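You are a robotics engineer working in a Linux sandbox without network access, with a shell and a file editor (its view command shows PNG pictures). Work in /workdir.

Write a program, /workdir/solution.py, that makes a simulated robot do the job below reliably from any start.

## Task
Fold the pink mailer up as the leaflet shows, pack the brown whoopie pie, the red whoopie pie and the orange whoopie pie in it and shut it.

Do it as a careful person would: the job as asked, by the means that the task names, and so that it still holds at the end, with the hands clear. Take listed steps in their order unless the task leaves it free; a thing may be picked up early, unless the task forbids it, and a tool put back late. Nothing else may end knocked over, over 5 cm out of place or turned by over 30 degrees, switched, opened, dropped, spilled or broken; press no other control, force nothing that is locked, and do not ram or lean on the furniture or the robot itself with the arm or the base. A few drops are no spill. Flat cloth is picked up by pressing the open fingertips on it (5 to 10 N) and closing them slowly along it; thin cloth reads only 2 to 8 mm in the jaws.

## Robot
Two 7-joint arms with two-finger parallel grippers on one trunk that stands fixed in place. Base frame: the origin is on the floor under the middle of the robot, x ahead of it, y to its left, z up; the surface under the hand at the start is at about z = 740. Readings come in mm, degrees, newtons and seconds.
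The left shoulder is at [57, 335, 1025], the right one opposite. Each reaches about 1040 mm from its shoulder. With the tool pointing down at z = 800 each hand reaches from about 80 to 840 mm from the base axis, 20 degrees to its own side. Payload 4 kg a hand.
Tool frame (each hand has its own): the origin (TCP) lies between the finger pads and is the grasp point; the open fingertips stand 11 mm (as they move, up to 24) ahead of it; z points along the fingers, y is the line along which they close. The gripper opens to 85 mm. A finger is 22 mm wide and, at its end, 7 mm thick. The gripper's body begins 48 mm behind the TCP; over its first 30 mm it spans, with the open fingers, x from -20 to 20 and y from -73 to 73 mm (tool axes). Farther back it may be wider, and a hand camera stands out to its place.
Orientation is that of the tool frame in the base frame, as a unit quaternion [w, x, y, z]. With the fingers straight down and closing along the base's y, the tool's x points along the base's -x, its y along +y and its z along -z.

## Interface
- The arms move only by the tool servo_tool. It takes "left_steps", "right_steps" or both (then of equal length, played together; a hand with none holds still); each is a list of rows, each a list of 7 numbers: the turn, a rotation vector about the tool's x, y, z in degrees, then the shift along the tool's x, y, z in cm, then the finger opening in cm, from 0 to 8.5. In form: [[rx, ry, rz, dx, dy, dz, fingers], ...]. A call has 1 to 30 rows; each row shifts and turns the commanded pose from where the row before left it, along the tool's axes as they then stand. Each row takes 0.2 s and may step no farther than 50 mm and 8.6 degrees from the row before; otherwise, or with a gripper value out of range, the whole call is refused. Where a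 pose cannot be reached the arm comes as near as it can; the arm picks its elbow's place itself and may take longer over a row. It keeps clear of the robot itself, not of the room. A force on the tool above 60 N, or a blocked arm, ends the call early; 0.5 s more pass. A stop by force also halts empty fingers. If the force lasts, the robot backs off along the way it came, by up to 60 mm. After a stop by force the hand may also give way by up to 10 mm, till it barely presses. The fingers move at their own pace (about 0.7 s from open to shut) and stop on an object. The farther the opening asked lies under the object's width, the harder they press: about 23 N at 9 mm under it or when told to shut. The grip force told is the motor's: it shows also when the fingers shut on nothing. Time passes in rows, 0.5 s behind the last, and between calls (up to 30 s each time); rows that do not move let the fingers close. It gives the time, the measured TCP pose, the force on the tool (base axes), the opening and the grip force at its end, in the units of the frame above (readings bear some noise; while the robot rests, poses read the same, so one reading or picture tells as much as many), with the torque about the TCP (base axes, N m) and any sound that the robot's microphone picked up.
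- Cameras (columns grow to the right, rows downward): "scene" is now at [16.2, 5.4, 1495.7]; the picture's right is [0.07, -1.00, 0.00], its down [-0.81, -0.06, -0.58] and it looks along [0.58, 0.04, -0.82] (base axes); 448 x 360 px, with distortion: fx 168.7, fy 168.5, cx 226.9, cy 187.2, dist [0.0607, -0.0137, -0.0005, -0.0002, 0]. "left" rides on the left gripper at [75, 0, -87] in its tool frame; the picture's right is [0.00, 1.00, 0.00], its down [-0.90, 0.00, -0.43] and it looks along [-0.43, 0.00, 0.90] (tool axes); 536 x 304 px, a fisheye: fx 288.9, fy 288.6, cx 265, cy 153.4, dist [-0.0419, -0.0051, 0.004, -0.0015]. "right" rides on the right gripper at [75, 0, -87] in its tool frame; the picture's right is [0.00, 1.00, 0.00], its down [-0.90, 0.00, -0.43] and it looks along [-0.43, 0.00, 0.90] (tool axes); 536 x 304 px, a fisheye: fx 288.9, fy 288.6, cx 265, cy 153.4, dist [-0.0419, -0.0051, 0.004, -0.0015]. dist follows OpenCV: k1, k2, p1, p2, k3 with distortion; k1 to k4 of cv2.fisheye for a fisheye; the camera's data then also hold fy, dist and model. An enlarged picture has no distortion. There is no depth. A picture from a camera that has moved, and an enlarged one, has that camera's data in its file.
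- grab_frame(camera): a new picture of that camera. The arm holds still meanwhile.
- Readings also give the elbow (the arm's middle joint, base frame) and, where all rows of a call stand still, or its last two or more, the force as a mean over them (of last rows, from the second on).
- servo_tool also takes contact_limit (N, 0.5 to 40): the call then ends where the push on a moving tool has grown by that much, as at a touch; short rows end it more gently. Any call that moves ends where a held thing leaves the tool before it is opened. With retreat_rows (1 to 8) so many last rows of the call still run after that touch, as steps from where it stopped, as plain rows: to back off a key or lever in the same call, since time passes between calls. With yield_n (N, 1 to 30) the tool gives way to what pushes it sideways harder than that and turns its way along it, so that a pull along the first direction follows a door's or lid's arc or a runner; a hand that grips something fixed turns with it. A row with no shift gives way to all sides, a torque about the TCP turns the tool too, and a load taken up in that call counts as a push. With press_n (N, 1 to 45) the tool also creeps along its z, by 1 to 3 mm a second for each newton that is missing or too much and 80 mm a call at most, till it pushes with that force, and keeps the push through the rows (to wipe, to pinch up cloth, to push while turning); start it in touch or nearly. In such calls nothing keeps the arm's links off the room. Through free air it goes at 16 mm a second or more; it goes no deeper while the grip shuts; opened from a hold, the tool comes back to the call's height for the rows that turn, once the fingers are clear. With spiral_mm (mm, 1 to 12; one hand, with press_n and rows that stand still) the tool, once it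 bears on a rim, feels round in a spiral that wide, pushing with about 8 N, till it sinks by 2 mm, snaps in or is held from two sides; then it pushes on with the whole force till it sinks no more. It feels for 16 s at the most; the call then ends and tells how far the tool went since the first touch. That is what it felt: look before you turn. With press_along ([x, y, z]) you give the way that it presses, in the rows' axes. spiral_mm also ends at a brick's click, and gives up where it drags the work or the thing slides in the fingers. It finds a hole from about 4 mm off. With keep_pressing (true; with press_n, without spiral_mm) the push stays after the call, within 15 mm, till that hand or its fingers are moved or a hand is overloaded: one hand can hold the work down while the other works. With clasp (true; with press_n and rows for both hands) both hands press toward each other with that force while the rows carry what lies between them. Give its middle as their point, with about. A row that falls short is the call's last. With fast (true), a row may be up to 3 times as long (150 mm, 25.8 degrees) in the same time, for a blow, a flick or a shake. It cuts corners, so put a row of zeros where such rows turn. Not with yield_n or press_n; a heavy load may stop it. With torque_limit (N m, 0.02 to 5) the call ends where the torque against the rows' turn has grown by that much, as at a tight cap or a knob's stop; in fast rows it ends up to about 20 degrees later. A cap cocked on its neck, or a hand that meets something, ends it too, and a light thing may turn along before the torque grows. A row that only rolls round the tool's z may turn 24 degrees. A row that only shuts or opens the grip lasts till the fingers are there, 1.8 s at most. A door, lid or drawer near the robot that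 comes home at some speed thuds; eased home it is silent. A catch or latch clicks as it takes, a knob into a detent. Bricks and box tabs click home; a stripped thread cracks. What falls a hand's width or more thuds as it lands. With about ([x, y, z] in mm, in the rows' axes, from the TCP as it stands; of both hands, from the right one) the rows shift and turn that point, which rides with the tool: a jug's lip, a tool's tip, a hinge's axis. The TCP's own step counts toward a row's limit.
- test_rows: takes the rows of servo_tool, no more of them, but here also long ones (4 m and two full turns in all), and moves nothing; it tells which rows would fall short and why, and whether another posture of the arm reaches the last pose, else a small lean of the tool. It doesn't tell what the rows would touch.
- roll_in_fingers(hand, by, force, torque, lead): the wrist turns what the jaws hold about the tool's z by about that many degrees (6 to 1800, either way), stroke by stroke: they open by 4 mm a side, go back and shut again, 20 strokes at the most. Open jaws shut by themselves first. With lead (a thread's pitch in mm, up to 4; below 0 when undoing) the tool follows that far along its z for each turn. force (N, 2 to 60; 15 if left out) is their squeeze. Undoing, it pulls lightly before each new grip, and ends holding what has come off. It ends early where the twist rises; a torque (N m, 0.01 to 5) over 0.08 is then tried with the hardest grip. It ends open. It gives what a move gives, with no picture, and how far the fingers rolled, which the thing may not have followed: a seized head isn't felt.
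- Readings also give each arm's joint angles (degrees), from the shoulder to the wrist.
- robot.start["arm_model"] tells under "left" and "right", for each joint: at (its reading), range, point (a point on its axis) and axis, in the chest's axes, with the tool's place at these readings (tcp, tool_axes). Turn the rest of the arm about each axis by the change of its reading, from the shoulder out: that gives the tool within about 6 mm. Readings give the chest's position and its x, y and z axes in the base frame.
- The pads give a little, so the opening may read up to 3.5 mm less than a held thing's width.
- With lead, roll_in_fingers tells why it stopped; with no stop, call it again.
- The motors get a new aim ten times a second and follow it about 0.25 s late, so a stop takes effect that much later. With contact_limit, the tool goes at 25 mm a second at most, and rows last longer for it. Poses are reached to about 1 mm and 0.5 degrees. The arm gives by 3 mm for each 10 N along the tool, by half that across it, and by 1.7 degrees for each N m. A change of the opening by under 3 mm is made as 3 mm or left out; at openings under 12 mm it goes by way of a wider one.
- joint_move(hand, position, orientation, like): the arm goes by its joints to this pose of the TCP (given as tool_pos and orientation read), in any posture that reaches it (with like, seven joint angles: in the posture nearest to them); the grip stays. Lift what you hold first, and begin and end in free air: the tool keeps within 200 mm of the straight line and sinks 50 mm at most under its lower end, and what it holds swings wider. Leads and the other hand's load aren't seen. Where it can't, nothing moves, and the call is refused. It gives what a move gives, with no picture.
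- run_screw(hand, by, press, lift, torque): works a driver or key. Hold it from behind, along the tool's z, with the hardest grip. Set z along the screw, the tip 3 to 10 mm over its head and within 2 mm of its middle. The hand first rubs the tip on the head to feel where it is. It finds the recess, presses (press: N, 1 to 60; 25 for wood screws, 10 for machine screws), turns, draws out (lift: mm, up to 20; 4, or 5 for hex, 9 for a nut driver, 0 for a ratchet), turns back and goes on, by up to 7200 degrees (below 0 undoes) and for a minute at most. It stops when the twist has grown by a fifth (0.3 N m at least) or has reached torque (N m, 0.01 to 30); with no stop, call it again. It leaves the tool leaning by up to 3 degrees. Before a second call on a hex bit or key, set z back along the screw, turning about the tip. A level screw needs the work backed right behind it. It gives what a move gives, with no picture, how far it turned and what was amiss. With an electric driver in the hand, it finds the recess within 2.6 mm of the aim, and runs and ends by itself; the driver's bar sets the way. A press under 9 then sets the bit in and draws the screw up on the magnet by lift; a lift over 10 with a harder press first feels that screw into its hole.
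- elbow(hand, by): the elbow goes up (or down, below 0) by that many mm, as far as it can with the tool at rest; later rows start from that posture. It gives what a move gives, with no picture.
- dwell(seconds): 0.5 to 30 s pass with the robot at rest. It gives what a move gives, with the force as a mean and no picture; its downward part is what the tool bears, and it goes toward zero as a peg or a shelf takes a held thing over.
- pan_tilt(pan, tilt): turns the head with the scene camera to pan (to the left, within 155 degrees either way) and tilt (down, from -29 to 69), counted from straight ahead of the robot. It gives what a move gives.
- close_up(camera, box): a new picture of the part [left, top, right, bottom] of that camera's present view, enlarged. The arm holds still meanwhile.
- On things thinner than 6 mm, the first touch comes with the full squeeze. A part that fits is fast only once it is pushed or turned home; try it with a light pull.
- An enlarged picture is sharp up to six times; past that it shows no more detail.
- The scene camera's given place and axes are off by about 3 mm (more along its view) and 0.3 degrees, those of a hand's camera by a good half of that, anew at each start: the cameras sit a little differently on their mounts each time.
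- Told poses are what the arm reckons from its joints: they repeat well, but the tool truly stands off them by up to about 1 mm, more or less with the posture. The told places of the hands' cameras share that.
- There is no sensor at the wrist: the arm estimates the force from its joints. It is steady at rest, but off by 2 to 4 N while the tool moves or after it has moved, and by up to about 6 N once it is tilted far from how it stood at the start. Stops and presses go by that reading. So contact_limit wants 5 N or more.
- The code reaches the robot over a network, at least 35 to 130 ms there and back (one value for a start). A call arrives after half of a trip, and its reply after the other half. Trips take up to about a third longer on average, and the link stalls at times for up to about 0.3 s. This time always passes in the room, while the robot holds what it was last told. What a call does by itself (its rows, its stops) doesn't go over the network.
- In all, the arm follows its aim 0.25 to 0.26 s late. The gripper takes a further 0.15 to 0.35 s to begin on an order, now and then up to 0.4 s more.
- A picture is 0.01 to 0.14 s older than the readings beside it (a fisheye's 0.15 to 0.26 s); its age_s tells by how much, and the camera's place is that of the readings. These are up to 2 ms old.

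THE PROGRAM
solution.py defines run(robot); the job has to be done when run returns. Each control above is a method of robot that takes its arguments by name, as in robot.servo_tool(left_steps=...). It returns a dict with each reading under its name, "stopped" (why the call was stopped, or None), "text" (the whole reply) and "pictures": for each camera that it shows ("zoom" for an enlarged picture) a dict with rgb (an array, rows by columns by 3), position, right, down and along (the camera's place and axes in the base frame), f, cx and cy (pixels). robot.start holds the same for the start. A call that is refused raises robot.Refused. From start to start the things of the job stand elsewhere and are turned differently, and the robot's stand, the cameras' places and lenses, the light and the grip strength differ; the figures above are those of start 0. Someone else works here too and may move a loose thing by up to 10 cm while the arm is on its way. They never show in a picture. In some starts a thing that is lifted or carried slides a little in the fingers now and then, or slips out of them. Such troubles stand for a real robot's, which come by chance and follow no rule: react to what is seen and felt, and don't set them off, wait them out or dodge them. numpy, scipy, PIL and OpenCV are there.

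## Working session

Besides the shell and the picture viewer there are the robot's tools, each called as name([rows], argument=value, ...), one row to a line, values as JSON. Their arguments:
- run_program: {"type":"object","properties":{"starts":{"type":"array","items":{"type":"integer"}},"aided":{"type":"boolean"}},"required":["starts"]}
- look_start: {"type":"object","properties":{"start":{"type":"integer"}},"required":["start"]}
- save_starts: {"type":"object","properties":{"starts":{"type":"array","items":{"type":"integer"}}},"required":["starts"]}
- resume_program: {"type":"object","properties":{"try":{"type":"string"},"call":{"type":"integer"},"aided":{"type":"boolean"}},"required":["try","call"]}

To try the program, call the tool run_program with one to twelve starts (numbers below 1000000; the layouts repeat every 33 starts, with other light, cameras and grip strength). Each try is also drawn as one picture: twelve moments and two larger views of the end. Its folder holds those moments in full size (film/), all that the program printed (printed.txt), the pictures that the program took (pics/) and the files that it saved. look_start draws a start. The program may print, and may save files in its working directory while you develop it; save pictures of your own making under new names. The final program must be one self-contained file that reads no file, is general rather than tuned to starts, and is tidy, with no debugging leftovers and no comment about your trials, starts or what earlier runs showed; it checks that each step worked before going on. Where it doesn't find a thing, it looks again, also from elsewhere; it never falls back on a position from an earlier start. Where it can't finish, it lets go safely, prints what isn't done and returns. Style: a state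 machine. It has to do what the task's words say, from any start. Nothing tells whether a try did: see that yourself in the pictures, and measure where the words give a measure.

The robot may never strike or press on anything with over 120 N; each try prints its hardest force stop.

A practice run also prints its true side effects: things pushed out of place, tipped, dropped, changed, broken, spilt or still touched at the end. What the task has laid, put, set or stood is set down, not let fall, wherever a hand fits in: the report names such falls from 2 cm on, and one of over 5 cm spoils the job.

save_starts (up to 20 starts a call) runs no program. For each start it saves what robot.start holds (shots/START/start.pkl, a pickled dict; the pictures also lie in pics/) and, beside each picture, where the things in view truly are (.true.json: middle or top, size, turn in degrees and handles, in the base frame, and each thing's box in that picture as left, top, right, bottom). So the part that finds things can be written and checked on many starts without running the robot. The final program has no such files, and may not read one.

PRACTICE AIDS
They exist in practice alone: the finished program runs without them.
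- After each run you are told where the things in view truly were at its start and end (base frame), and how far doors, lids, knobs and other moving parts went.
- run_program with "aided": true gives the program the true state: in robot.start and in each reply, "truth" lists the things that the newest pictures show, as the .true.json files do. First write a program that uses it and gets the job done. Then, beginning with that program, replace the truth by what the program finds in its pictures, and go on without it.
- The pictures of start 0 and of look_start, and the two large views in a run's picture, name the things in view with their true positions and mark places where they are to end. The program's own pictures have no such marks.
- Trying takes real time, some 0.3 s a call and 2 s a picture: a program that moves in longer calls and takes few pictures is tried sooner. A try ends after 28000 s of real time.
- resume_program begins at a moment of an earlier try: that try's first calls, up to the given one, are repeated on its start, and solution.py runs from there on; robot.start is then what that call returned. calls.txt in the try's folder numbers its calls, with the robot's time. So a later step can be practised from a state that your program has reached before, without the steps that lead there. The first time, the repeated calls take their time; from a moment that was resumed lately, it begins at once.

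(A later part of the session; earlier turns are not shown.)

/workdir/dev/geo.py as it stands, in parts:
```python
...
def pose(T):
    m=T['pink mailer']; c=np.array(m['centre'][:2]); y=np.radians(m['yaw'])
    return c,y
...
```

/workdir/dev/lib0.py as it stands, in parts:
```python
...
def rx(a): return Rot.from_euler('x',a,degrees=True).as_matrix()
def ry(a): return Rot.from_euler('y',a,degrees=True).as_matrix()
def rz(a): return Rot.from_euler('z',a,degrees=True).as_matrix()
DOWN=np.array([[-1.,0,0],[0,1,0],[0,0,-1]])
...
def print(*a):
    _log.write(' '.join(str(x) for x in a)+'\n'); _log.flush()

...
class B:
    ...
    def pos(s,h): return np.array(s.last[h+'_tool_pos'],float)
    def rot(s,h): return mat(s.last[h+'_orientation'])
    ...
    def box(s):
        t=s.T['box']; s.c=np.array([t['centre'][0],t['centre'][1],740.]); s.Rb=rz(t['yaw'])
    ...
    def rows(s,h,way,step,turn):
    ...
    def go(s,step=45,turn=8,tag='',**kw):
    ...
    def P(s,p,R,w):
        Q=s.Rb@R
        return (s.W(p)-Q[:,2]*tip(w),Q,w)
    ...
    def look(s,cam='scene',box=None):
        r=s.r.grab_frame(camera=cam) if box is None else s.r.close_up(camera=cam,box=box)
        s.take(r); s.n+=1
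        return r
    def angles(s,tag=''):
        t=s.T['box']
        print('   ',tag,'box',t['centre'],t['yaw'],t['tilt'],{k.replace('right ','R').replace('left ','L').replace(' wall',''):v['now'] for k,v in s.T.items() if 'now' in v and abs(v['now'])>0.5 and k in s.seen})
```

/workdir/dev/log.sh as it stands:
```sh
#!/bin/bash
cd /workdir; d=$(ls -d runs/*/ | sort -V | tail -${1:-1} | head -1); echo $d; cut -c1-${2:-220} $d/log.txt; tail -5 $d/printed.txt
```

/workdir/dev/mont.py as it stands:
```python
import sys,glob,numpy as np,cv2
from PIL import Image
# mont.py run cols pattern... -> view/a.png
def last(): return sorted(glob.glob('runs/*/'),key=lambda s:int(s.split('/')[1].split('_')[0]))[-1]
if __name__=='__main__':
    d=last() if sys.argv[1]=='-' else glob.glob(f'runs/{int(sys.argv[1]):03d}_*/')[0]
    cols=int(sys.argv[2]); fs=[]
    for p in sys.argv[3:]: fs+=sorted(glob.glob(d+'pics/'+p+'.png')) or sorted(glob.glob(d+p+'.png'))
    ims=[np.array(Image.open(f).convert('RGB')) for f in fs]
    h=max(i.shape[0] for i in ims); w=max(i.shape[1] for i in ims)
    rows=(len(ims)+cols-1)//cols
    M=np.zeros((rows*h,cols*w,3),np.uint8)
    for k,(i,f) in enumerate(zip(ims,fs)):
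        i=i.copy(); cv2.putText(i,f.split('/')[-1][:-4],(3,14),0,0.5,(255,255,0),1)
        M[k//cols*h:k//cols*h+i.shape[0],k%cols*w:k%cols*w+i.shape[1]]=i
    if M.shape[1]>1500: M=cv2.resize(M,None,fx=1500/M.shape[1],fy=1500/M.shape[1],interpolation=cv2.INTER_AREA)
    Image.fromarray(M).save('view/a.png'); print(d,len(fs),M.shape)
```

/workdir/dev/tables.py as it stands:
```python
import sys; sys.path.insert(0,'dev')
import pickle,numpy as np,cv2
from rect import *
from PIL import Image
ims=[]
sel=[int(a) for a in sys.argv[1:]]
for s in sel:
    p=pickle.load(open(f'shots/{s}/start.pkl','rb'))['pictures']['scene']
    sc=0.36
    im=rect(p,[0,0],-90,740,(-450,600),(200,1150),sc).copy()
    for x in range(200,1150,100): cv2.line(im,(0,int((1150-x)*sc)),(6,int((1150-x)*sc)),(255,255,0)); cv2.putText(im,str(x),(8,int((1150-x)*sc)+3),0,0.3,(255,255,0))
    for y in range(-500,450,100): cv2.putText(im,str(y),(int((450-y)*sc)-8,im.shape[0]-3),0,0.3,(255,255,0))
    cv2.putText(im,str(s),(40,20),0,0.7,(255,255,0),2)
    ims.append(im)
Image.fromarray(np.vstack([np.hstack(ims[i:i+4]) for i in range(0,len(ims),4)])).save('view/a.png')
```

View /workdir/runs/014_start65/film.png

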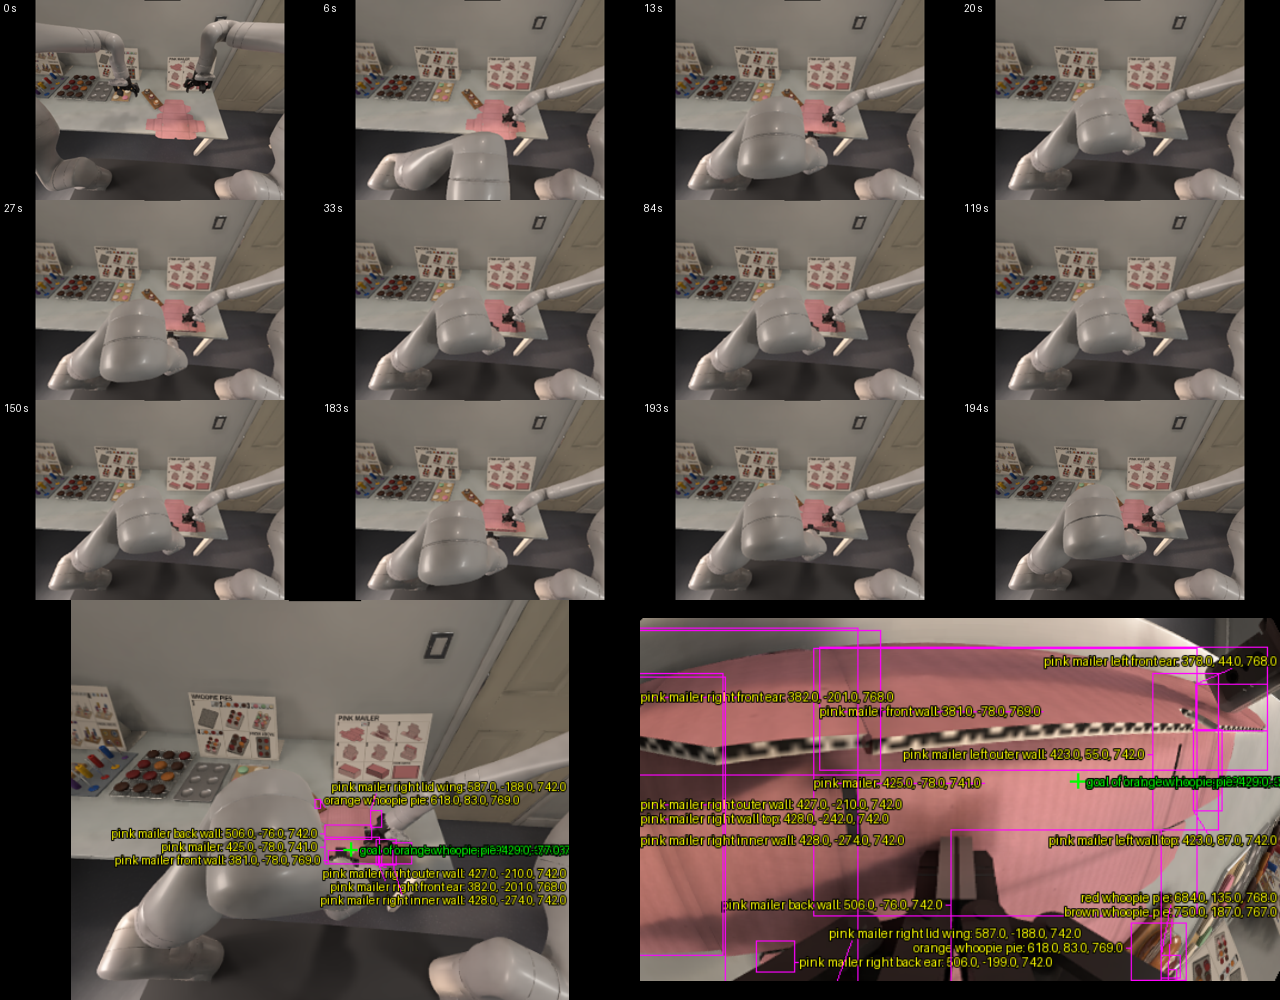

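```bash
cd /workdir && python3 dev/tables.py 0 2 6 7 10 13 16 25 27 30 31 32; ls runs/00*/pics; cat dev/e6.py
```

```text
runs/002_start1/pics:
000_left.json
000_left.png
000_right.json
000_right.png
000_scene.json
000_scene.png

runs/004_start3/pics:
000_left.json
000_left.png
000_right.json
000_right.png
000_scene.json
000_scene.png
001_zoom.json
001_zoom.png
002_zoom.json
002_zoom.png
003_zoom.json
003_zoom.png
004_zoom.json
004_zoom.png
005_zoom.json
005_zoom.png
006_zoom.json
006_zoom.png
008_right.json
008_right.png
009_zoom.json
009_zoom.png
012_right.json
012_right.png
013_zoom.json
013_zoom.png

runs/005_start3/pics:
000_left.json
000_left.png
000_right.json
000_right.png
000_scene.json
000_scene.png
015_zoom.json
015_zoom.png
017_zoom.json
017_zoom.png
019_zoom.json
019_zoom.png
021_zoom.json
021_zoom.png
023_zoom.json
023_zoom.png
026_zoom.json
026_zoom.png

runs/006_start3/pics:
000_left.json
000_left.png
000_right.json
000_right.png
000_scene.json
000_scene.png
002_left.json
002_left.png
003_zoom.json
003_zoom.png
006_zoom.json
006_zoom.png
007_zoom.json
007_zoom.png
027_zoom.json
027_zoom.png
029_zoom.json
029_zoom.png
032_zoom.json
032_zoom.png
034_zoom.json
034_zoom.png
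036_zoom.json
036_zoom.png

runs/007_start3/pics:
000_left.json
000_left.png
000_right.json
000_right.png
000_scene.json
000_scene.png
009_zoom.json
009_zoom.png
012_zoom.json
012_zoom.png
014_zoom.json
014_zoom.png
016_zoom.json
016_zoom.png
020_zoom.json
020_zoom.png
022_zoom.json
022_zoom.png
026_zoom.json
026_zoom.png
028_zoom.json
028_zoom.png
032_zoom.json
032_zoom.png
034_zoom.json
034_zoom.png
038_zoom.json
038_zoom.png
040_zoom.json
040_zoom.png
044_zoom.json
044_zoom.png
046_zoom.json
046_zoom.png
050_zoom.json
050_zoom.png
053_zoom.json
053_zoom.png

runs/008_start3/pics:
000_left.json
000_left.png
000_right.json
000_right.png
000_scene.json
000_scene.png
010_zoom.json
010_zoom.png
012_zoom.json
012_zoom.png
014_zoom.json
014_zoom.png
016_zoom.json
016_zoom.png

runs/009_start4/pics:
000_left.json
000_left.png
000_right.json
000_right.png
000_scene.json
000_scene.png
012_zoom.json
012_zoom.png
020_zoom.json
020_zoom.png
029_zoom.json
029_zoom.png
037_zoom.json
037_zoom.png
046_zoom.json
046_zoom.png
054_zoom.json
054_zoom.png
063_zoom.json
063_zoom.png
072_zoom.json
072_zoom.png
080_zoom.json
080_zoom.png
088_zoom.json
088_zoom.png
097_zoom.json
097_zoom.png
105_zoom.json
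105_zoom.png
113_zoom.json
113_zoom.png
122_zoom.json
122_zoom.png
def main(robot):
    b=B(robot); b.look(); b.box(); t0=time.time()
    def see(tag):
        b.look(box=[195,160,315,255]); b.angles(tag)
        return b.T['front wall']['now']
    D0=rz(90)@DOWN
    R=rx(10)@D0
    def at(th,r,off=1.5):
        t=np.radians(th)
        return b.P(np.array([-40,-51.5-r*np.cos(t)-off*np.sin(t),1.5+r*np.sin(t)-off*np.cos(t)])+(-10 if th<165 else -5)*np.array([0,np.cos(np.radians(10)),np.sin(np.radians(10))]),R,0)
    b.go(left=[at(55,50)],step=10,tag='')
    for th in (150,160,170,180,190,200):
        b.go(left=[at(a,50) for a in range(70,th+1,10)],step=20,tag=str(th)); now=see('held')
        b.go(left=[at(a,50) for a in range(th-10,59,-10)],step=20,tag=None); see('free')
    print('real',time.time()-t0)
```

View /workdir/view/a.png

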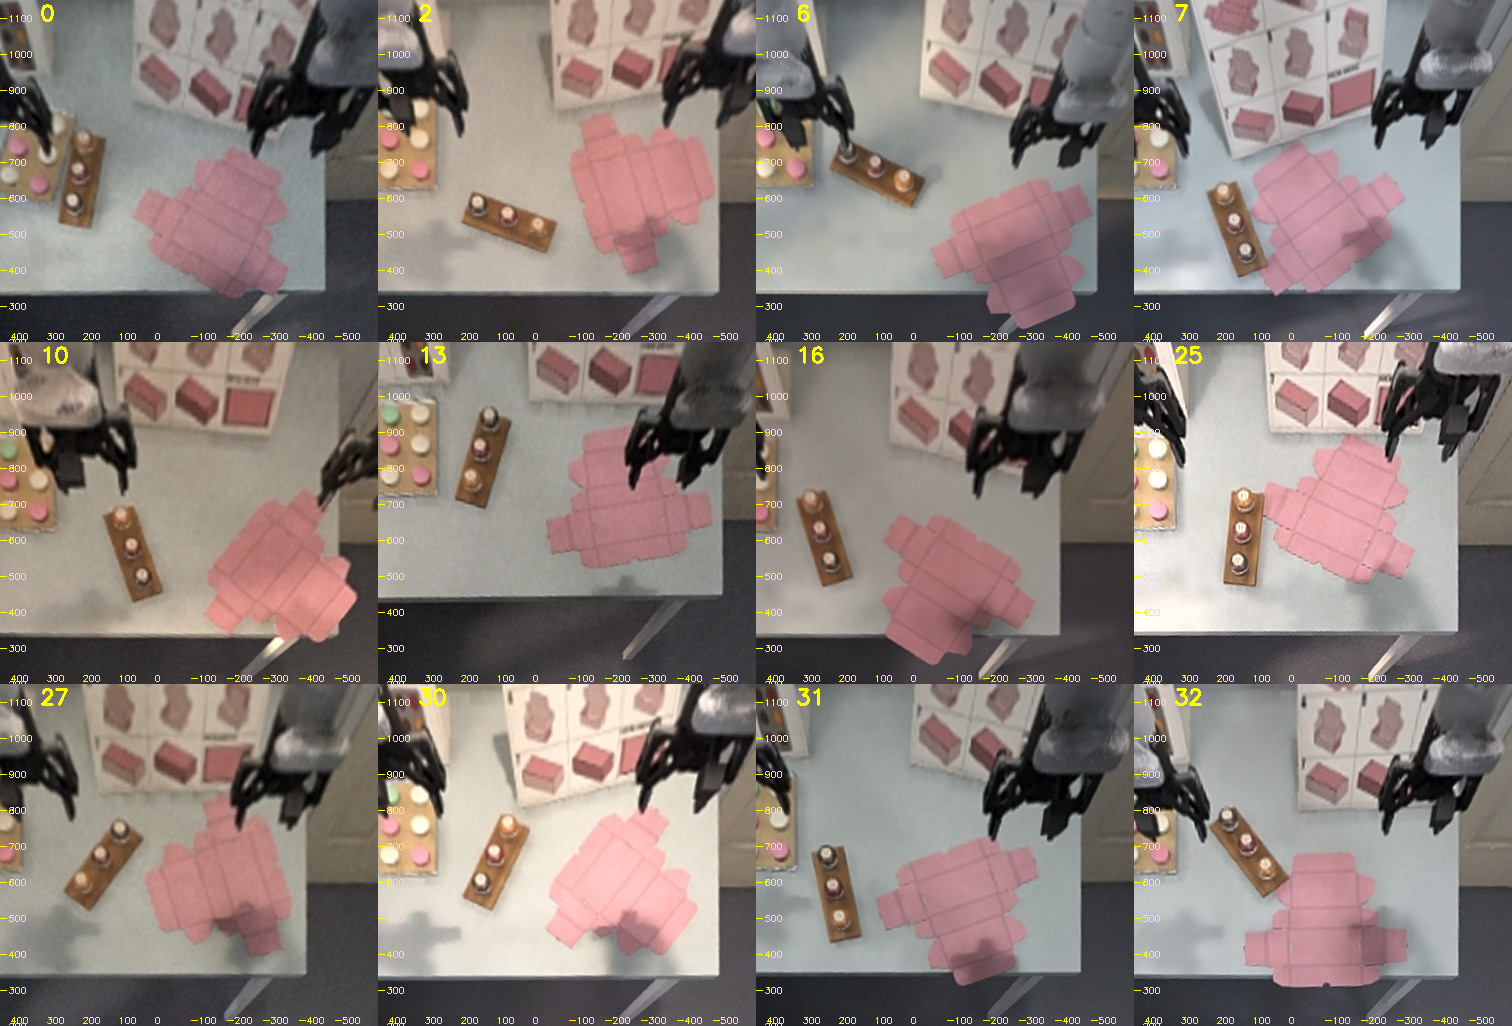

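```bash
cd /workdir && cat > dev/e7.py <<'E'
def main(robot):
    b=B(robot); b.look(); b.box(); t0=time.time()
    D0=rz(90)@DOWN
    def see(tag):
        b.look(); b.angles(tag)
    # hand-hand clearance
    def test(l,r,tag):
        rl=b.rows('left',[l],1e4,1e3)[0]; rr=b.rows('right',[r],1e4,1e3)[0]
        o=robot.test_rows(left_steps=rl,right_steps=rr); print(tag,o['text'][:400].replace('\n',' | '))
    b.go(left=[b.P([-150,0,150],D0,0)],right=[b.P([150,0,150],D0,0)],tag='')
    for d in (80,60,50,40): test(b.P([-d,0,150],D0,0),b.P([d,0,150],D0,0),'vert %d'%d)
    for d in (40,30,20,10): test(b.P([-d,0,150],ry(-20)@D0,0),b.P([d,0,150],ry(20)@D0,0),'tilt20 %d'%d)
    for d in (20,10,5): test(b.P([-d,0,150],ry(-35)@D0,0),b.P([d,0,150],ry(35)@D0,0),'tilt35 %d'%d)
    b.go(left=[b.P([-350,0,250],D0,0)],right=[b.P([0,0,100],D0,85)],tag='')
    def drag(p,N,ang,d,R=D0):
        b.box()
        b.go(right=[b.P([*p,40],R,85),b.P([*p,12],R,85)],tag=None)
        b.go(right=[b.P([*p,-5],R,85)],contact_limit=5,step=4,tag=None)
        b.go(right=[b.cmd['right']]*4,press_n=N,tag='press')
        q,Q,w=b.cmd['right']
        b.go(right=[(q+np.array([*d,0]),rz(ang)@Q,w)],press_n=N,step=8,turn=3,tag='drag')
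        q,Q,w=b.cmd['right']
        b.go(right=[(q+[0,0,40],Q,w)],tag=None)
        see('p %s N %d ang %d d %s'%(p,N,ang,d))
    see('0')
    drag([0,0],10,30,[0,0])
    drag([0,0],20,-30,[0,0])
    drag([0,0],10,0,[-40,0])
    drag([0,0],10,0,[0,-40])
    drag([0,0],10,20,[40,40])
    drag([0,-80],10,-30,[0,0])
    drag([135,0],10,30,[0,0],rz(90)@D0)
    print('real',time.time()-t0)
E
cat dev/lib0.py dev/e7.py > solution.py
```

```text
(no output)
```

run_program(starts=[9], aided=true)

```text
start 9: the program ran to its end; ended at 50 s after 52 calls; force stops 0; side effects: none; picture: runs/015_start9/film.png
truly, at the start (base frame, mm): pink mailer middle [566.0, -262.0, 742.0], turned -91.0 degrees; brown whoopie pie middle [705.0, 147.0, 766.0], turned 134.0 degrees; pink mailer inside top [570.0, -262.0, 743.0], turned -91.0 degrees; red whoopie pie middle [634.0, 192.0, 766.0], turned 148.0 degrees; orange whoopie pie middle [563.0, 237.0, 766.0], turned 162.0 degrees; pink mailer front wall middle [485.0, -260.0, 742.0], turned to -0.0 degrees (shut 90.0, open 0.0); pink mailer left front ear middle [489.0, -138.0, 742.0], turned to -0.0 degrees (shut 90.0, open 0.0); pink mailer left outer wall middle [568.0, -129.0, 742.0], turned to -0.0 degrees (shut 90.0, open 0.0); pink mailer left wall top middle [569.0, -97.0, 742.0], turned to -0.0 degrees (shut 90.0, open 0.0); pink mailer back wall middle [646.0, -263.0, 742.0], turned to -0.0 degrees (shut 90.0, open 0.0); pink mailer left inner wall middle [569.0, -65.0, 742.0], turned to -0.0 degrees (shut 90.0, open 0.0); pink mailer left back ear middle [647.0, -141.0, 742.0], turned to 0.0 degrees (shut 90.0, open 0.0); pink mailer right front ear middle [484.0, -383.0, 742.0], turned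 to -0.0 degrees (shut 90.0, open 0.0); pink mailer right outer wall middle [563.0, -394.0, 742.0], turned to -0.0 degrees (shut 90.0, open 0.0); pink mailer right back ear middle [643.0, -385.0, 742.0], turned to -0.0 degrees (shut 90.0, open 0.0); serving board middle [634.0, 192.0, 745.0], turned 148.0 degrees
truly, at the end (base frame, mm): pink mailer middle [573.0, -260.0, 741.0], turned -83.0 degrees; brown whoopie pie middle [705.0, 147.0, 766.0], turned 134.0 degrees; pink mailer inside top [577.0, -260.0, 743.0], turned -83.0 degrees; red whoopie pie middle [634.0, 192.0, 766.0], turned 148.0 degrees; orange whoopie pie middle [563.0, 237.0, 766.0], turned 162.0 degrees; pink mailer right outer wall middle [590.0, -392.0, 742.0], turned to 0.2 degrees (shut 90.0, open 0.0); pink mailer right front ear middle [510.0, -392.0, 742.0], turned to 0.0 degrees (shut 90.0, open 0.0); pink mailer right wall top middle [594.0, -424.0, 742.0], turned to -0.0 degrees (shut 90.0, open 0.0); pink mailer front wall middle [494.0, -271.0, 742.0], turned to 0.0 degrees (shut 90.0, open 0.0); pink mailer right inner wall middle [598.0, -455.0, 742.0], turned to -0.0 degrees (shut 90.0, open 0.0); pink mailer right back ear middle [667.0, -372.0, 742.0], turned to 0.1 degrees (shut 90.0, open 0.0); pink mailer back wall middle [653.0, -250.0, 742.0], turned to 0.0 degrees (shut 90.0, open 0.0); pink mailer right lid wing middle [746.0, -353.0, 742.0], turned to 0.0 degrees (shut 90.0, open 0.0); pink mailer lid middle [732.0, -240.0, 742.0], turned to -0.0 degrees (shut 90.0, open 0.0); pink mailer left front ear middle [479.0, -149.0, 742.0], turned to 0.3 degrees (shut 90.0, open 0.0); pink mailer left outer wall middle [557.0, -129.0, 742.0], turned to 0.1 degrees (shut 90.0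, open 0.0)
truly, parts that move: pink mailer front wall turns from 90 (shut) to 0 (open) degrees: -0 at the start, -0 to 0.3 on the way, 0 at the end; pink mailer left front ear turns from 90 (shut) to 0 (open) degrees: -0 at the start, -0 to 0.3 on the way, 0.3 at the end; pink mailer left outer wall turns from 90 (shut) to 0 (open) degrees: -0 at the start, -0 to 0.3 on the way, 0.1 at the end; pink mailer left wall top turns from 90 (shut) to 0 (open) degrees: -0 at the start, -0 to -0 on the way, -0 at the end; pink mailer back wall turns from 90 (shut) to 0 (open) degrees: -0 at the start, -0 to -0 on the way, 0 at the end; pink mailer left inner wall turns from 90 (shut) to 0 (open) degrees: -0 at the start, -0 to -0 on the way, -0 at the end; pink mailer left back ear turns from 90 (shut) to 0 (open) degrees: 0 at the start, 0 to 0.4 on the way, 0.3 at the end; pink mailer right front ear turns from 90 (shut) to 0 (open) degrees: -0 at the start, -0 to -0 on the way, 0 at the end
```

```bash
cd /workdir && dev/log.sh 1 500
```

```text
runs/015_start9/
2  l t2.8 tip [-150.8    0.5  151. ] err [-0.7  0.6  1. ] F [ 0.4  0.8 -1.1] w 0.0 17.2 
2  r t2.8 tip [150.   -0.6 150.1] err [ 0.  -0.8  0.1] F [-0.9 -1.2 -0.2] w 0.0 17.4 
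vert 80 left hand would fall short: row 1 (row 1: joint 4 at its end (1 is at the shoulder); short by 17.0 mm and 0.0 degrees; no clear posture reaches the last pose from here; it does with the tool turned by [-11.0, -10.0, 0.0] degrees about the base axes)
vert 60 left hand would fall short: row 1 (row 1: joint 4 at its end (1 is at the shoulder); short by 35.0 mm and 0.0 degrees; no clear posture reaches the last pose from here; it does with the tool turned by [-11.0, -10.0, 0.0] degrees about the base axes)
vert 50 left hand would fall short: row 1 (row 1: joint 4 at its end (1 is at the shoulder); short by 47.0 mm and 0.0 degrees; no clear posture reaches the last pose from here; it does with the tool turned by [-30.0, 1.0, 0.0] degrees about the base axes)
vert 40 left hand would fall short: row 1 (row 1: joint 4 at its end (1 is at the shoulder); short by 57.0 mm and 0.0 degrees; no clear posture reaches the last pose from here; it does with the tool turned by [-30.0, 1.0, 0.0] degrees about the base axes)
tilt20 40 every row is in reach
tilt20 30 every row is in reach
tilt20 20 every row is in reach
tilt20 10 every row is in reach
tilt35 20 every row is in reach
tilt35 10 every row is in reach
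tilt35 5 every row is in reach
3  l t5.6 tip [-348.3    0.5  249.2] err [ 1.7  0.5 -0.8] F [-0.5  0.4  0. ] w 0.0 17.1 
3  r t5.6 tip [ 0.3 -0.5 99.8] err [ 0.3 -0.5 -0.3] F [ 0.  -1.7 -1.7] w 85.2 0.0 
    0 box [566.0, -262.0, 742.0] -91.0 0 {}
7 press r t9.6 tip [-0.3 -0.4  2.5] err [-0.1  0.1 -0.4] F [ 1.6 -4.1 10.6] w 85.6 0.8 
8 drag r t12.3 tip [-1.8  2.6  2.3] err [-1.5  3.  -0.7] F [-2.7  1.   9.9] w 86.8 0.6 
    p [0, 0] N 10 ang 30 d [0, 0] box [565.0, -262.0, 742.0] -90.0 0 {}
13 press r t17.3 tip [ 1.4 -2.5  2.5] err [ 0.   0.2 -0.8] F [ 0.9 -7.  20. ] w 85.6 0.1 
14 drag r t19.9 tip [2.5 2.3 1.1] err [ 1.1  4.7 -2.4] F [ 3.9  0.1 18.8] w 88.0 1.1 
    p [0, 0] N 20 ang -30 d [0, 0] box [565.0, -262.0, 742.0] -90.0 0 {}
19 press r t25.1 tip [-0.4 -0.5  2.9] err [-0.2  0.2 -0.4] F [ 1.1 -4.8 11. ] w 85.6 0.4 
20 drag r t26.6 tip [ -0.6 -36.9   2.6] err [-0.2  3.6 -0.8] F [-0.7  3.9  8. ] w 86.8 1.3 
    p [0, 0] N 10 ang 0 d [-40, 0] box [536.0, -262.0, 742.0] -90.0 0 {}
25 press r t30.9 tip [ 0.4 -3.7  2.8] err [-0.1  0.2 -0.4] F [ 1.1 -4.7  9.4] w 85.6 0.3 
26 drag r t32.4 tip [35.7 -1.8  2.6] err [-4.6  1.9 -0.5] F [-4.5 -0.7  9.2] w 86.4 0.9 
    p [0, 0] N 10 ang 0 d [0, -40] box [538.0, -281.0, 742.0] -90.0 0 {}
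31 press r t36.9 tip [ 2.7 -1.3  2.6] err [-1.2  0.3 -1.2] F [-1.3 -2.2 10.5] w 85.6 0.6 
32 drag r t39.1 tip [-33.4  39.1   2.1] err [ 3.8  0.3 -1. ] F [ 2.3 -3.1 10.5] w 86.8 0.6 
    p [0, 0] N 10 ang 20 d [40, 40] box [573.0, -260.0, 742.0] -83.0 0 {}
37 press r t43.6 tip [ -1.1 -80.4   2.8] err [ 1.  -0.  -0.5] F [ 0.  -3.1  9.1] w 85.6 0.1 
38 drag r t46.2 tip [ -2.6 -78.8   2.3] err [-1.5  1.6 -1.2] F [-0.3 -0.4 11. ] w 87.2 1.6 
    p [0, -80] N 10 ang -30 d [0, 0] box [573.0, -260.0, 741.0] -83.0 0 {}
   TEXT ['right hand out of reach, approached as far as the arm can: row 10 (row 10: joint 7 at its end (1 is at the shoulder); short by 8.0 mm and 6.0 degrees)']
ABORT
```

```bash
cd /workdir && cat > dev/e7.py <<'E'
def main(robot):
    b=B(robot); b.look(); b.box(); t0=time.time()
    D0=rz(90)@DOWN
    def drag(p,N,d,w,step,R=D0,mode='press'):
        b.box(); c0=b.c.copy(); y0=b.T['box']['yaw']
        b.go(right=[b.P([*p,40],R,w),b.P([*p,12],R,w)],tag=None)
        b.go(right=[b.P([*p,-5],R,w)],contact_limit=5,step=4,tag=None)
        b.go(right=[b.cmd['right']]*4,press_n=N,press_along=list(b.rot('right').T@[0,0,-1.]),tag=None)
        q,Q,w=b.cmd['right']; f0=b.pos('right')
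        kw=dict(press_n=N,press_along=list(b.rot('right').T@[0,0,-1.]))
        r=b.go(right=[(q+np.array([*d,0]),Q,w)],step=step,tag=None,**kw)
        f1=b.pos('right')
        q,Q,w=b.cmd['right']
        b.go(right=[(q+[0,0,40],Q,w)],tag=None)
        b.look(); b.box()
        print('p',p,'N',N,'w',w,'step',step,'finger',f1-f0,'box',b.c-c0,b.T['box']['yaw']-y0,'F',r['right_contact_force'])
    b.go(right=[b.P([0,0,100],D0,85)],tag=None)
    sg=-1
    for N,w,step,R in ((10,85,8,D0),(10,85,8,D0),(10,0,8,D0),(10,0,8,D0),(10,0,25,D0),(10,0,25,D0),(5,0,8,D0),(5,0,8,D0),(25,0,8,D0),(25,0,8,D0),(10,0,8,ry(20)@D0),(10,0,8,ry(20)@D0),(10,0,8,rx(20)@D0),(10,0,8,rx(20)@D0),(10,0,3,D0)):
        drag([0,30],N,[sg*80,-sg*30],w,step,R); sg=-sg
    print('real',time.time()-t0)
E
cat dev/lib0.py dev/e7.py > solution.py
```

```text
(no output)
```

run_program(starts=[9], aided=true)

```text
start 9: the program ran to its end; ended at 114 s after 92 calls; force stops 0; side effects: none; picture: runs/016_start9/film.png
truly, at the start (base frame, mm): pink mailer middle [566.0, -262.0, 742.0], turned -91.0 degrees; brown whoopie pie middle [705.0, 147.0, 766.0], turned 134.0 degrees; pink mailer inside top [570.0, -262.0, 743.0], turned -91.0 degrees; red whoopie pie middle [634.0, 192.0, 766.0], turned 148.0 degrees; orange whoopie pie middle [563.0, 237.0, 766.0], turned 162.0 degrees; pink mailer front wall middle [485.0, -260.0, 742.0], turned to -0.0 degrees (shut 90.0, open 0.0); pink mailer left front ear middle [489.0, -138.0, 742.0], turned to -0.0 degrees (shut 90.0, open 0.0); pink mailer left outer wall middle [568.0, -129.0, 742.0], turned to -0.0 degrees (shut 90.0, open 0.0); pink mailer left wall top middle [569.0, -97.0, 742.0], turned to -0.0 degrees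 (shut 90.0, open 0.0); pink mailer back wall middle [646.0, -263.0, 742.0], turned to -0.0 degrees (shut 90.0, open 0.0); pink mailer left inner wall middle [569.0, -65.0, 742.0], turned to -0.0 degrees (shut 90.0, open 0.0); pink mailer left back ear middle [647.0, -141.0, 742.0], turned to 0.0 degrees (shut 90.0, open 0.0); pink mailer right front ear middle [484.0, -383.0, 742.0], turned to -0.0 degrees (shut 90.0, open 0.0); pink mailer right outer wall middle [563.0, -394.0, 742.0], turned to -0.0 degrees (shut 90.0, open 0.0); pink mailer right back ear middle [643.0, -385.0, 742.0], turned to -0.0 degrees (shut 90.0, open 0.0); serving board middle [634.0, 192.0, 745.0], turned 148.0 degrees
truly, at the end (base frame, mm): pink mailer middle [589.0, -239.0, 742.0], turned -93.0 degrees; brown whoopie pie middle [705.0, 147.0, 766.0], turned 134.0 degrees; pink mailer inside top [593.0, -239.0, 743.0], turned -93.0 degrees; red whoopie pie middle [634.0, 192.0, 766.0], turned 148.0 degrees; orange whoopie pie middle [563.0, 237.0, 766.0], turned 162.0 degrees; pink mailer front wall middle [509.0, -234.0, 742.0], turned to 0.3 degrees (shut 90.0, open 0.0); pink mailer back wall middle [670.0, -244.0, 741.0], turned to 0.0 degrees (shut 90.0, open 0.0); pink mailer left outer wall middle [597.0, -107.0, 742.0], turned to 0.0 degrees (shut 90.0, open 0.0); pink mailer left front ear middle [517.0, -112.0, 742.0], turned to 0.5 degrees (shut 90.0, open 0.0); pink mailer right outer wall middle [581.0, -371.0, 742.0], turned to 0.0 degrees (shut 90.0, open 0.0); pink mailer left back ear middle [675.0, -121.0, 742.0], turned to 0.6 degrees (shut 90.0, open 0.0); pink mailer right front ear middle [503.0, -357.0, 742.0], turned to 0.1 degrees (shut 90.0, open 0.0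); pink mailer left wall top middle [598.0, -74.0, 742.0], turned to -0.0 degrees (shut 90.0, open 0.0); pink mailer right back ear middle [661.0, -366.0, 742.0], turned to 0.5 degrees (shut 90.0, open 0.0); pink mailer lid middle [748.0, -248.0, 742.0], turned to 0.0 degrees (shut 90.0, open 0.0); pink mailer right wall top middle [580.0, -404.0, 742.0], turned to -0.0 degrees (shut 90.0, open 0.0)
truly, parts that move: pink mailer front wall turns from 90 (shut) to 0 (open) degrees: -0 at the start, -0 to 0.3 on the way, 0.3 at the end; pink mailer left front ear turns from 90 (shut) to 0 (open) degrees: -0 at the start, -0 to 0.5 on the way, 0.5 at the end; pink mailer left outer wall turns from 90 (shut) to 0 (open) degrees: -0 at the start, -0 to 0.3 on the way, 0 at the end; pink mailer left wall top turns from 90 (shut) to 0 (open) degrees: -0 at the start, -0.1 to -0 on the way, -0 at the end; pink mailer back wall turns from 90 (shut) to 0 (open) degrees: -0 at the start, -0 to 0.1 on the way, 0 at the end; pink mailer left inner wall turns from 90 (shut) to 0 (open) degrees: -0 at the start, -0 to -0 on the way, -0 at the end; pink mailer left back ear turns from 90 (shut) to 0 (open) degrees: 0 at the start, 0 to 0.6 on the way, 0.6 at the end; pink mailer right front ear turns from 90 (shut) to 0 (open) degrees: -0 at the start, -0 to 0.1 on the way, 0.1 at the end
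```

```bash
cd /workdir && dev/log.sh 1 500
```

```text
runs/016_start9/
p [0, 30] N 10 w 85 step 8 finger [-74.7  29.1  -1.9] box [-62.  21.   0.] -2.0 F [3.0, -2.0, 12.5]
p [0, 30] N 10 w 85 step 8 finger [ 79.2 -29.3  -1.9] box [ 65. -16.   0.] -1.0 F [-4.5, 0.9, 9.0]
p [0, 30] N 10 w 0 step 8 finger [-74.8  29.5   0.2] box [-39.  15.   0.] 0.0 F [2.9, -1.4, 9.8]
p [0, 30] N 10 w 0 step 8 finger [ 78.8 -29.1   0. ] box [ 46. -15.   0.] 0.0 F [-3.3, 1.2, 6.8]
p [0, 30] N 10 w 0 step 25 finger [-74.5  29.    0. ] box [-35.  14.   0.] 0.0 F [4.8, -2.3, 9.5]
p [0, 30] N 10 w 0 step 25 finger [ 80.4 -29.1   0. ] box [ 40. -14.   0.] 0.0 F [-6.2, 1.4, 13.6]
p [0, 30] N 5 w 0 step 8 finger [-79.1  30.4  -0.2] box [-32.  13.   0.] 0.0 F [1.9, -0.6, 3.6]
p [0, 30] N 5 w 0 step 8 finger [ 78.7 -30.9   0. ] box [ 36. -13.   0.] 0.0 F [-3.9, 0.0, 5.6]
p [0, 30] N 25 w 0 step 8 finger [-70.8  28.7   0. ] box [-42.  16.   0.] 1.0 F [6.1, -4.7, 23.2]
p [0, 30] N 25 w 0 step 8 finger [ 79.8 -26.6   0.3] box [ 54. -14.   0.] -2.0 F [-8.7, 3.0, 22.9]
p [0, 30] N 10 w 0 step 8 finger [-76.3  28.7   0.2] box [-41.  20.   0.] -1.0 F [3.6, -1.5, 7.9]
p [0, 30] N 10 w 0 step 8 finger [ 79.1 -29.4   0.2] box [ 64. -22.   0.] 2.0 F [-5.3, 2.0, 11.4]
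p [0, 30] N 10 w 0 step 8 finger [-74.9  29.5  -0.2] box [-43.  18.   0.] 0.0 F [4.3, -2.0, 11.5]
p [0, 30] N 10 w 0 step 8 finger [ 80.3 -27.9  -0.1] box [ 49. -15.   0.] 1.0 F [-4.5, 0.6, 9.2]
p [0, 30] N 10 w 0 step 3 finger [-75.   29.8   0.1] box [-37.  15.   0.] 0.0 F [3.8, -2.0, 9.4]
real 102.61035108566284
```

```bash
cd /workdir
cat > dev/lib1.py <<'E'
import numpy as np, json, time
from scipy.spatial.transform import Rotation as Rot
np.set_printoptions(precision=1,suppress=True,linewidth=200)
def quat(R):
    x,y,z,w=Rot.from_matrix(R).as_quat(); return [w,x,y,z]
def mat(q): return Rot.from_quat([q[1],q[2],q[3],q[0]]).as_matrix()
def rx(a): return Rot.from_euler('x',a,degrees=True).as_matrix()
def ry(a): return Rot.from_euler('y',a,degrees=True).as_matrix()
def rz(a): return Rot.from_euler('z',a,degrees=True).as_matrix()
def sin(a): return np.sin(np.radians(a))
def cos(a): return np.cos(np.radians(a))
def V(*a): return np.array(a,float)
DOWN=np.array([[-1.,0,0],[0,1,0],[0,0,-1]])
D0=rz(90)@DOWN
def tip(w): return np.sqrt(57.5**2-(w/2-5.7)**2)-33.2
H=('left','right')
SG={'left':-1,'right':1}
OTH={'left':'right','right':'left'}
_log=open('log.txt','w')
def print(*a):
    _log.write(' '.join(str(x) for x in a)+'\n'); _log.flush()
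class Short(Exception): pass
def run(robot):
    try: main(B(robot))
    except Short: print('ABORT')
SHORT={'front wall':'F','back wall':'B','lid':'Lid','right outer wall':'Ro','right wall top':'Rt','right inner wall':'Ri','left outer wall':'Lo','left wall top':'Lt','left inner wall':'Li','right front ear':'Rfe','right back ear':'Rbe','left front ear':'Lfe','left back ear':'Lbe','right lid wing':'Rw','left lid wing':'Lw','tuck flap':'Tuck'}
class B:
    def __init__(s,robot):
        s.r=robot; s.cmd={}; s.T={}; s.n=0; s.take(robot.start)
        if not hasattr(s,'last'): s.take(robot.dwell(seconds=0.5)); s.n+=1
        for h in H: s.sync(h); s.cmd[h][2]=min(85,s.last[h+'_width']) if s.last[h+'_width']>3 else 0
        s.c=V(450,-100,740); s.Rb=rz(-90)
    def take(s,r):
        if 'left_tool_pos' in r: s.last=r
        for t in r.get('truth') or []: s.T[t['name'].replace('pink mailer','').strip() or 'box']=t
        s.seen=[t['name'].replace('pink mailer','').strip() or 'box' for t in r.get('truth') or []]
        return r
    def pos(s,h): return np.array(s.last[h+'_tool_pos'],float)
    def rot(s,h): return mat(s.last[h+'_orientation'])
    def sync(s,h): s.cmd[h]=[s.pos(h),s.rot(h),s.cmd[h][2] if h in s.cmd else 85]
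    def box(s):
        t=s.T['box']; s.set(t['centre'],t['yaw'])
    def set(s,c,yaw): s.c=np.array([c[0],c[1],740.]); s.Rb=rz(yaw); s.yaw=yaw
    def W(s,p): return s.c+s.Rb@np.array(p,float)
    def L(s,p): return s.Rb.T@(np.array(p,float)-s.c)
    def tip(s,h): return s.L(s.pos(h)+s.rot(h)[:,2]*tip(s.last[h+'_width']))
    def F(s,h): return s.Rb.T@s.last[h+'_contact_force']
    def go(s,step=45,turn=8,tag=None,**kw):
        ways={h:list(kw.pop(h)) for h in H if h in kw}
        m=max(len(w) for w in ways.values()); rows={h:[] for h in ways}; cur={h:s.cmd[h] for h in ways}
        for k in range(m):
            seg={h:ways[h][min(k,len(ways[h])-1)] for h in ways}
            rv={h:Rot.from_matrix(cur[h][1].T@seg[h][1]).as_rotvec(degrees=True) for h in ways}
            n=int(max(max(1,np.ceil(np.linalg.norm(seg[h][0]-cur[h][0])/step-1e-6),np.ceil(np.linalg.norm(rv[h])/turn-1e-6)) for h in ways))
            for h in ways:
                p,R,w=cur[h]; d=(seg[h][0]-p)/n
                for i in range(n):
                    rows[h].append([float(x) for x in (*(rv[h]/n),*(R.T@d/10),(w+(seg[h][2]-w)*(i+1)/n)/10)])
                    R=R@Rot.from_rotvec(rv[h]/n,degrees=True).as_matrix()
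                cur[h]=list(seg[h])
        n=len(rows[h])
        for i in range(0,n,30):
            r=s.take(s.r.servo_tool(**{h+'_steps':rows[h][i:i+30] for h in rows},**kw)); s.n+=1
            extra=[l for l in r['text'].split('\n') if not l.startswith(('left_','right_','t:','chest','head pan','left joints allow','right joints allow'))]
            if extra and not (r['stopped'] and 'contact_limit' in kw): print('   TEXT',extra)
            if any('reach' in l for l in extra): print(r['left_joint angles'],r['right_joint angles']); raise Short()
            if r['stopped']: break
        for h in rows:
            s.cmd[h]=cur[h]
            err=s.Rb.T@(s.pos(h)-s.cmd[h][0])
            if r['stopped'] or 'press_n' in kw or np.linalg.norm(err)>10: s.sync(h)
            if tag is not None: print(s.n,tag,h[0],'t%.0f'%r['t'],'tip',s.tip(h),'err',err,'F',s.F(h),'w',r[h+'_width'],r[h+'_grip_force'],'q7',r[h+'_joint angles'][6],(r['stopped'] or '')[:30])
        return r
    def P(s,p,R,w=0):
        Q=s.Rb@R
        return (s.W(p)-Q[:,2]*tip(w),Q,w)
    def up(s,h,dz,w=None):
        q,Q,w0=s.cmd[h]; return (q+[0,0,dz],Q,w0 if w is None else w)
    def jm(s,h,pose,**kw):
        r=s.take(s.r.joint_move(hand=h,position=list(map(float,pose[0])),orientation=quat(pose[1]),**kw)); s.n+=1; s.sync(h)
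        print(s.n,'jm',h,r[h+'_joint angles'])
    def look(s,cam='scene',box=None):
        r=s.r.grab_frame(camera=cam) if box is None else s.r.close_up(camera=cam,box=box)
        s.take(r); s.n+=1
        return r
    def zoom(s,p,half=170):
        c=s.scene if hasattr(s,'scene') else s.look()['pictures']['scene']; s.scene=c
        d=s.W(p)-c['position']; z=d@c['along']; u=c['cx']+c['f']*(d@c['right'])/z; v=c['cy']+c['f']*(d@c['down'])/z; k=c['f']*half/z
        return s.look(box=[int(u-k),int(v-.8*k),int(u+k),int(v+.8*k)])
    def see(s,tag='',p=(0,20,30),half=230):
        s.zoom(p,half); t=s.T['box']
        print(s.n,'   ',tag,'box',t['centre'] if 'box' in s.seen else '?',t['yaw'],t['tilt'],' '.join('%s=%.0f'%(SHORT.get(k,k),v['now']) for k,v in sorted(s.T.items()) if 'now' in v and abs(v['now'])>0.5 and k in s.seen))
    def wait(s,t): s.take(s.r.dwell(seconds=t)); s.n+=1
    def down(s,h): return list(s.rot(h).T@[0,0,-1.])
    def hold(s,h,p,R,N=25,w=0,high=90):
        s.go(**{h:[s.P([*p,high],R,w),s.P([*p,14],R,w)]})
        s.go(**{h:[s.P([*p,-5],R,w)]},contact_limit=6,step=4)
        s.go(**{h:[s.cmd[h]]*6},press_n=N,keep_pressing=True,press_along=s.down(h),tag='hold')
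    def joints(s): print('   q',s.last['left_joint angles'],s.last['right_joint angles'])
E
cat > dev/e8.py <<'E'
def drag(b,goal):
    for _ in range(4):
        b.look(); b.box(); d=V(*goal,740)-b.c
        if np.linalg.norm(d)<25: break
        Rw=b.Rb.T@DOWN
        b.go(right=[b.P([0,20,60],Rw,85),b.P([0,20,12],Rw,85)])
        b.go(right=[b.P([0,20,-5],Rw,85)],contact_limit=5,step=4)
        b.go(right=[b.cmd['right']]*3,press_n=10)
        q,Q,w=b.cmd['right']; d*=min(1.2,110/np.linalg.norm(d))
        b.go(right=[(q+d,Q,w)],step=12,press_n=10)
        b.go(right=[b.up('right',50)])
def cage(b,turn,goal,diag):
    b.look(); b.box(); c0=b.c.copy(); y0=b.yaw
    def at(m,z): return {h:[b.P([SG[h]*(154+m),SG[h]*diag*(64+m),z],D0)] for h in H}
    b.go(**at(14,100),tag='over'); b.go(**at(14,10))
    z={}
    for h in H:
        b.go(**{h:at(14,-5)[h]},contact_limit=5,step=3,tag='touch')
    b.go(**at(14,4)); [b.sync(h) for h in H]
    b.go(**at(14,-0.5),step=3,tag='down')
    b.go(**at(1,-0.5),step=3,tag='in')
    way={h:[] for h in H}; n=int(max(abs(turn)/4,np.linalg.norm(V(*goal,740)-c0)/12,1))
    for k in range(1,n+1):
        b.set(c0+(V(*goal,740)-c0)*k/n,y0+turn*k/n)
        for h in H: way[h]+=at(1,-0.5)[h]
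    b.go(**way,tag='moved'); b.joints()
    b.go(**at(6,-0.5),step=3); b.go(**at(14,100))
    b.see('want %s %.1f'%(goal,y0+turn))
def main(b):
    drag(b,(470,-200))
    cage(b,-40,(450,-200),-1)
    cage(b,45,(450,-190),-1)
    cage(b,-4,(420,-180),-1)
E
cat dev/lib1.py dev/e8.py > solution.py
```

```text
(no output)
```

run_program(starts=[9], aided=true)

```text
start 9: the program ran to its end; ended at 33 s after 24 calls; force stops 0; side effects: none; picture: runs/017_start9/film.png
truly, at the start (base frame, mm): pink mailer middle [566.0, -262.0, 742.0], turned -91.0 degrees; brown whoopie pie middle [705.0, 147.0, 766.0], turned 134.0 degrees; pink mailer inside top [570.0, -262.0, 743.0], turned -91.0 degrees; red whoopie pie middle [634.0, 192.0, 766.0], turned 148.0 degrees; orange whoopie pie middle [563.0, 237.0, 766.0], turned 162.0 degrees; pink mailer front wall middle [485.0, -260.0, 742.0], turned to -0.0 degrees (shut 90.0, open 0.0); pink mailer left front ear middle [489.0, -138.0, 742.0], turned to -0.0 degrees (shut 90.0, open 0.0); pink mailer left outer wall middle [568.0, -129.0, 742.0], turned to -0.0 degrees (shut 90.0, open 0.0); pink mailer left wall top middle [569.0, -97.0, 742.0], turned to -0.0 degrees (shut 90.0, open 0.0); pink mailer back wall middle [646.0, -263.0, 742.0], turned to -0.0 degrees (shut 90.0, open 0.0); pink mailer left inner wall middle [569.0, -65.0, 742.0], turned to -0.0 degrees (shut 90.0, open 0.0); pink mailer left back ear middle [647.0, -141.0, 742.0], turned to 0.0 degrees (shut 90.0, open 0.0); pink mailer right front ear middle [484.0, -383.0, 742.0], turned to -0.0 degrees (shut 90.0, open 0.0); pink mailer right outer wall middle [563.0, -394.0, 742.0], turned to -0.0 degrees (shut 90.0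, open 0.0); pink mailer right back ear middle [643.0, -385.0, 742.0], turned to -0.0 degrees (shut 90.0, open 0.0); serving board middle [634.0, 192.0, 745.0], turned 148.0 degrees
truly, at the end (base frame, mm): pink mailer middle [461.0, -201.0, 742.0], turned -134.0 degrees; brown whoopie pie middle [705.0, 147.0, 766.0], turned 134.0 degrees; pink mailer inside top [464.0, -204.0, 743.0], turned -134.0 degrees; red whoopie pie middle [634.0, 192.0, 766.0], turned 148.0 degrees; orange whoopie pie middle [563.0, 237.0, 766.0], turned 162.0 degrees; pink mailer left back ear middle [603.0, -169.0, 742.0], turned to 0.7 degrees (shut 90.0, open 0.0); pink mailer left wall top middle [576.0, -83.0, 742.0], turned to -0.0 degrees (shut 90.0, open 0.0); pink mailer left outer wall middle [554.0, -106.0, 742.0], turned to -0.0 degrees (shut 90.0, open 0.0); pink mailer left inner wall middle [599.0, -61.0, 742.0], turned to 0.0 degrees (shut 90.0, open 0.0); pink mailer right front ear middle [319.0, -233.0, 742.0], turned to 1.1 degrees (shut 90.0, open 0.0); pink mailer left lid wing middle [654.0, -232.0, 742.0], turned to 0.2 degrees (shut 90.0, open 0.0); pink mailer right wall top middle [346.0, -319.0, 742.0], turned to -0.0 degrees (shut 90.0, open 0.0); pink mailer right inner wall middle [324.0, -341.0, 742.0], turned to -0.0 degrees (shut 90.0, open 0.0); pink mailer right outer wall middle [368.0, -296.0, 742.0], turned to 0.0 degrees (shut 90.0, open 0.0); pink mailer left front ear middle [490.0, -58.0, 742.0], turned to 0.3 degrees (shut 90.0, open 0.0); pink mailer back wall middle [519.0, -257.0, 742.0], turned to 0.2 degrees (shut 90.0, open 0.0)
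truly, parts that move: pink mailer front wall turns from 90 (shut) to 0 (open) degrees: -0 at the start, -0.5 to 0.3 on the way, -0.5 at the end; pink mailer left front ear turns from 90 (shut) to 0 (open) degrees: -0 at the start, -0 to 0.3 on the way, 0.3 at the end; pink mailer left outer wall turns from 90 (shut) to 0 (open) degrees: -0 at the start, -0 to 0.1 on the way, -0 at the end; pink mailer left wall top turns from 90 (shut) to 0 (open) degrees: -0 at the start, -0 to -0 on the way, -0 at the end; pink mailer back wall turns from 90 (shut) to 0 (open) degrees: -0 at the start, -0 to 0.2 on the way, 0.2 at the end; pink mailer left inner wall turns from 90 (shut) to 0 (open) degrees: -0 at the start, -0 to -0 on the way, 0 at the end; pink mailer left back ear turns from 90 (shut) to 0 (open) degrees: 0 at the start, 0 to 0.7 on the way, 0.7 at the end; pink mailer right front ear turns from 90 (shut) to 0 (open) degrees: -0 at the start, -4.4 to 1.1 on the way, 1.1 at the end
```

```bash
cd /workdir && dev/log.sh 1 300
```

```text
runs/017_start9/
15 over l t17 tip [-168.6   78.5  101.2] err [-0.7  0.5  1.2] F [1.2 0.7 0. ] w 0.0 16.5 q7 135.7 
15 over r t17 tip [168.2 -80.7  93.1] err [ 0.3 -2.3 -6.9] F [-0.1 -0.5 -1.1] w 0.0 16.1 q7 146.6 
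17 touch l t20 tip [-168.1   77.5   -0.2] err [-0.1 -0.5  4.8] F [0.1 0.3 0.5] w 0.0 17.3 q7 133.5 stopped in row 5 (left hand): 
18 touch r t22 tip [167.1 -82.2 -11.4] err [-0.7 -3.8 -6.4] F [-0.6 -1.  -0.6] w 0.0 15.8 q7 129.0 
20 down l t23 tip [-168.    77.9   -0. ] err [-0.  -0.1  0.5] F [0.7 1.6 0.5] w 0.0 16.8 q7 133.5 
20 down r t23 tip [168.8 -78.8  -1. ] err [ 0.7 -0.7 -0.5] F [-0.7 -2.7 -1.5] w 0.0 15.5 q7 130.2 
21 in l t26 tip [-154.4   64.5   -0. ] err [ 0.6 -0.5  0.5] F [1.5 0.5 1.2] w 0.0 16.8 q7 131.6 
21 in r t26 tip [164.5 -78.8  -0.5] err [  9. -13.  -0.] F [ 13.5 -21.6   6.7] w 0.0 15.9 q7 129.9 
22 moved l t29 tip [-164.9   66.4   -0. ] err [-9.6  1.3  0.5] F [-8.6  3.7  0.8] w 0.0 16.7 q7 175.3 
22 moved r t29 tip [146.  -62.5  -3.4] err [-8.6  2.3 -2.9] F [ 9.1 -4.1 -1.2] w 0.0 16.2 q7 73.9 
   q [33.8, 79.9, -43.4, 22.0, 43.6, 83.8, 175.3] [10.5, 31.9, -7.1, 143.5, 45.5, 5.1, 73.9]
   TEXT ['left hand out of reach, approached as far as the arm can: row 2 (row 2: joint 7 at its end (1 is at the shoulder); short by 34.0 mm and 0.0 degrees)']
[35.3, 85.5, -98.9, 13.5, 97.7, 96.4, 175.9] [-9.9, 18.6, -32.1, 141.8, 25.2, 23.4, 91.1]
ABORT
```

```bash
cd /workdir && python3 dev/mont.py 6 2 '002_left' '003_zoom' '006_zoom' '007_zoom'; cp view/a.png view/b.png; python3 dev/mont.py 17 3 'film/*' >/dev/null; ls runs/017*/film
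```

```text
runs/006_start3/ 4 (1072, 1072, 3)
00_0s.png
01_0s.png
02_7s.png
03_8s.png
04_14s.png
05_14s.png
06_14s.png
07_14s.png
08_20s.png
09_26s.png
10_33s.png
11_33s.png
```

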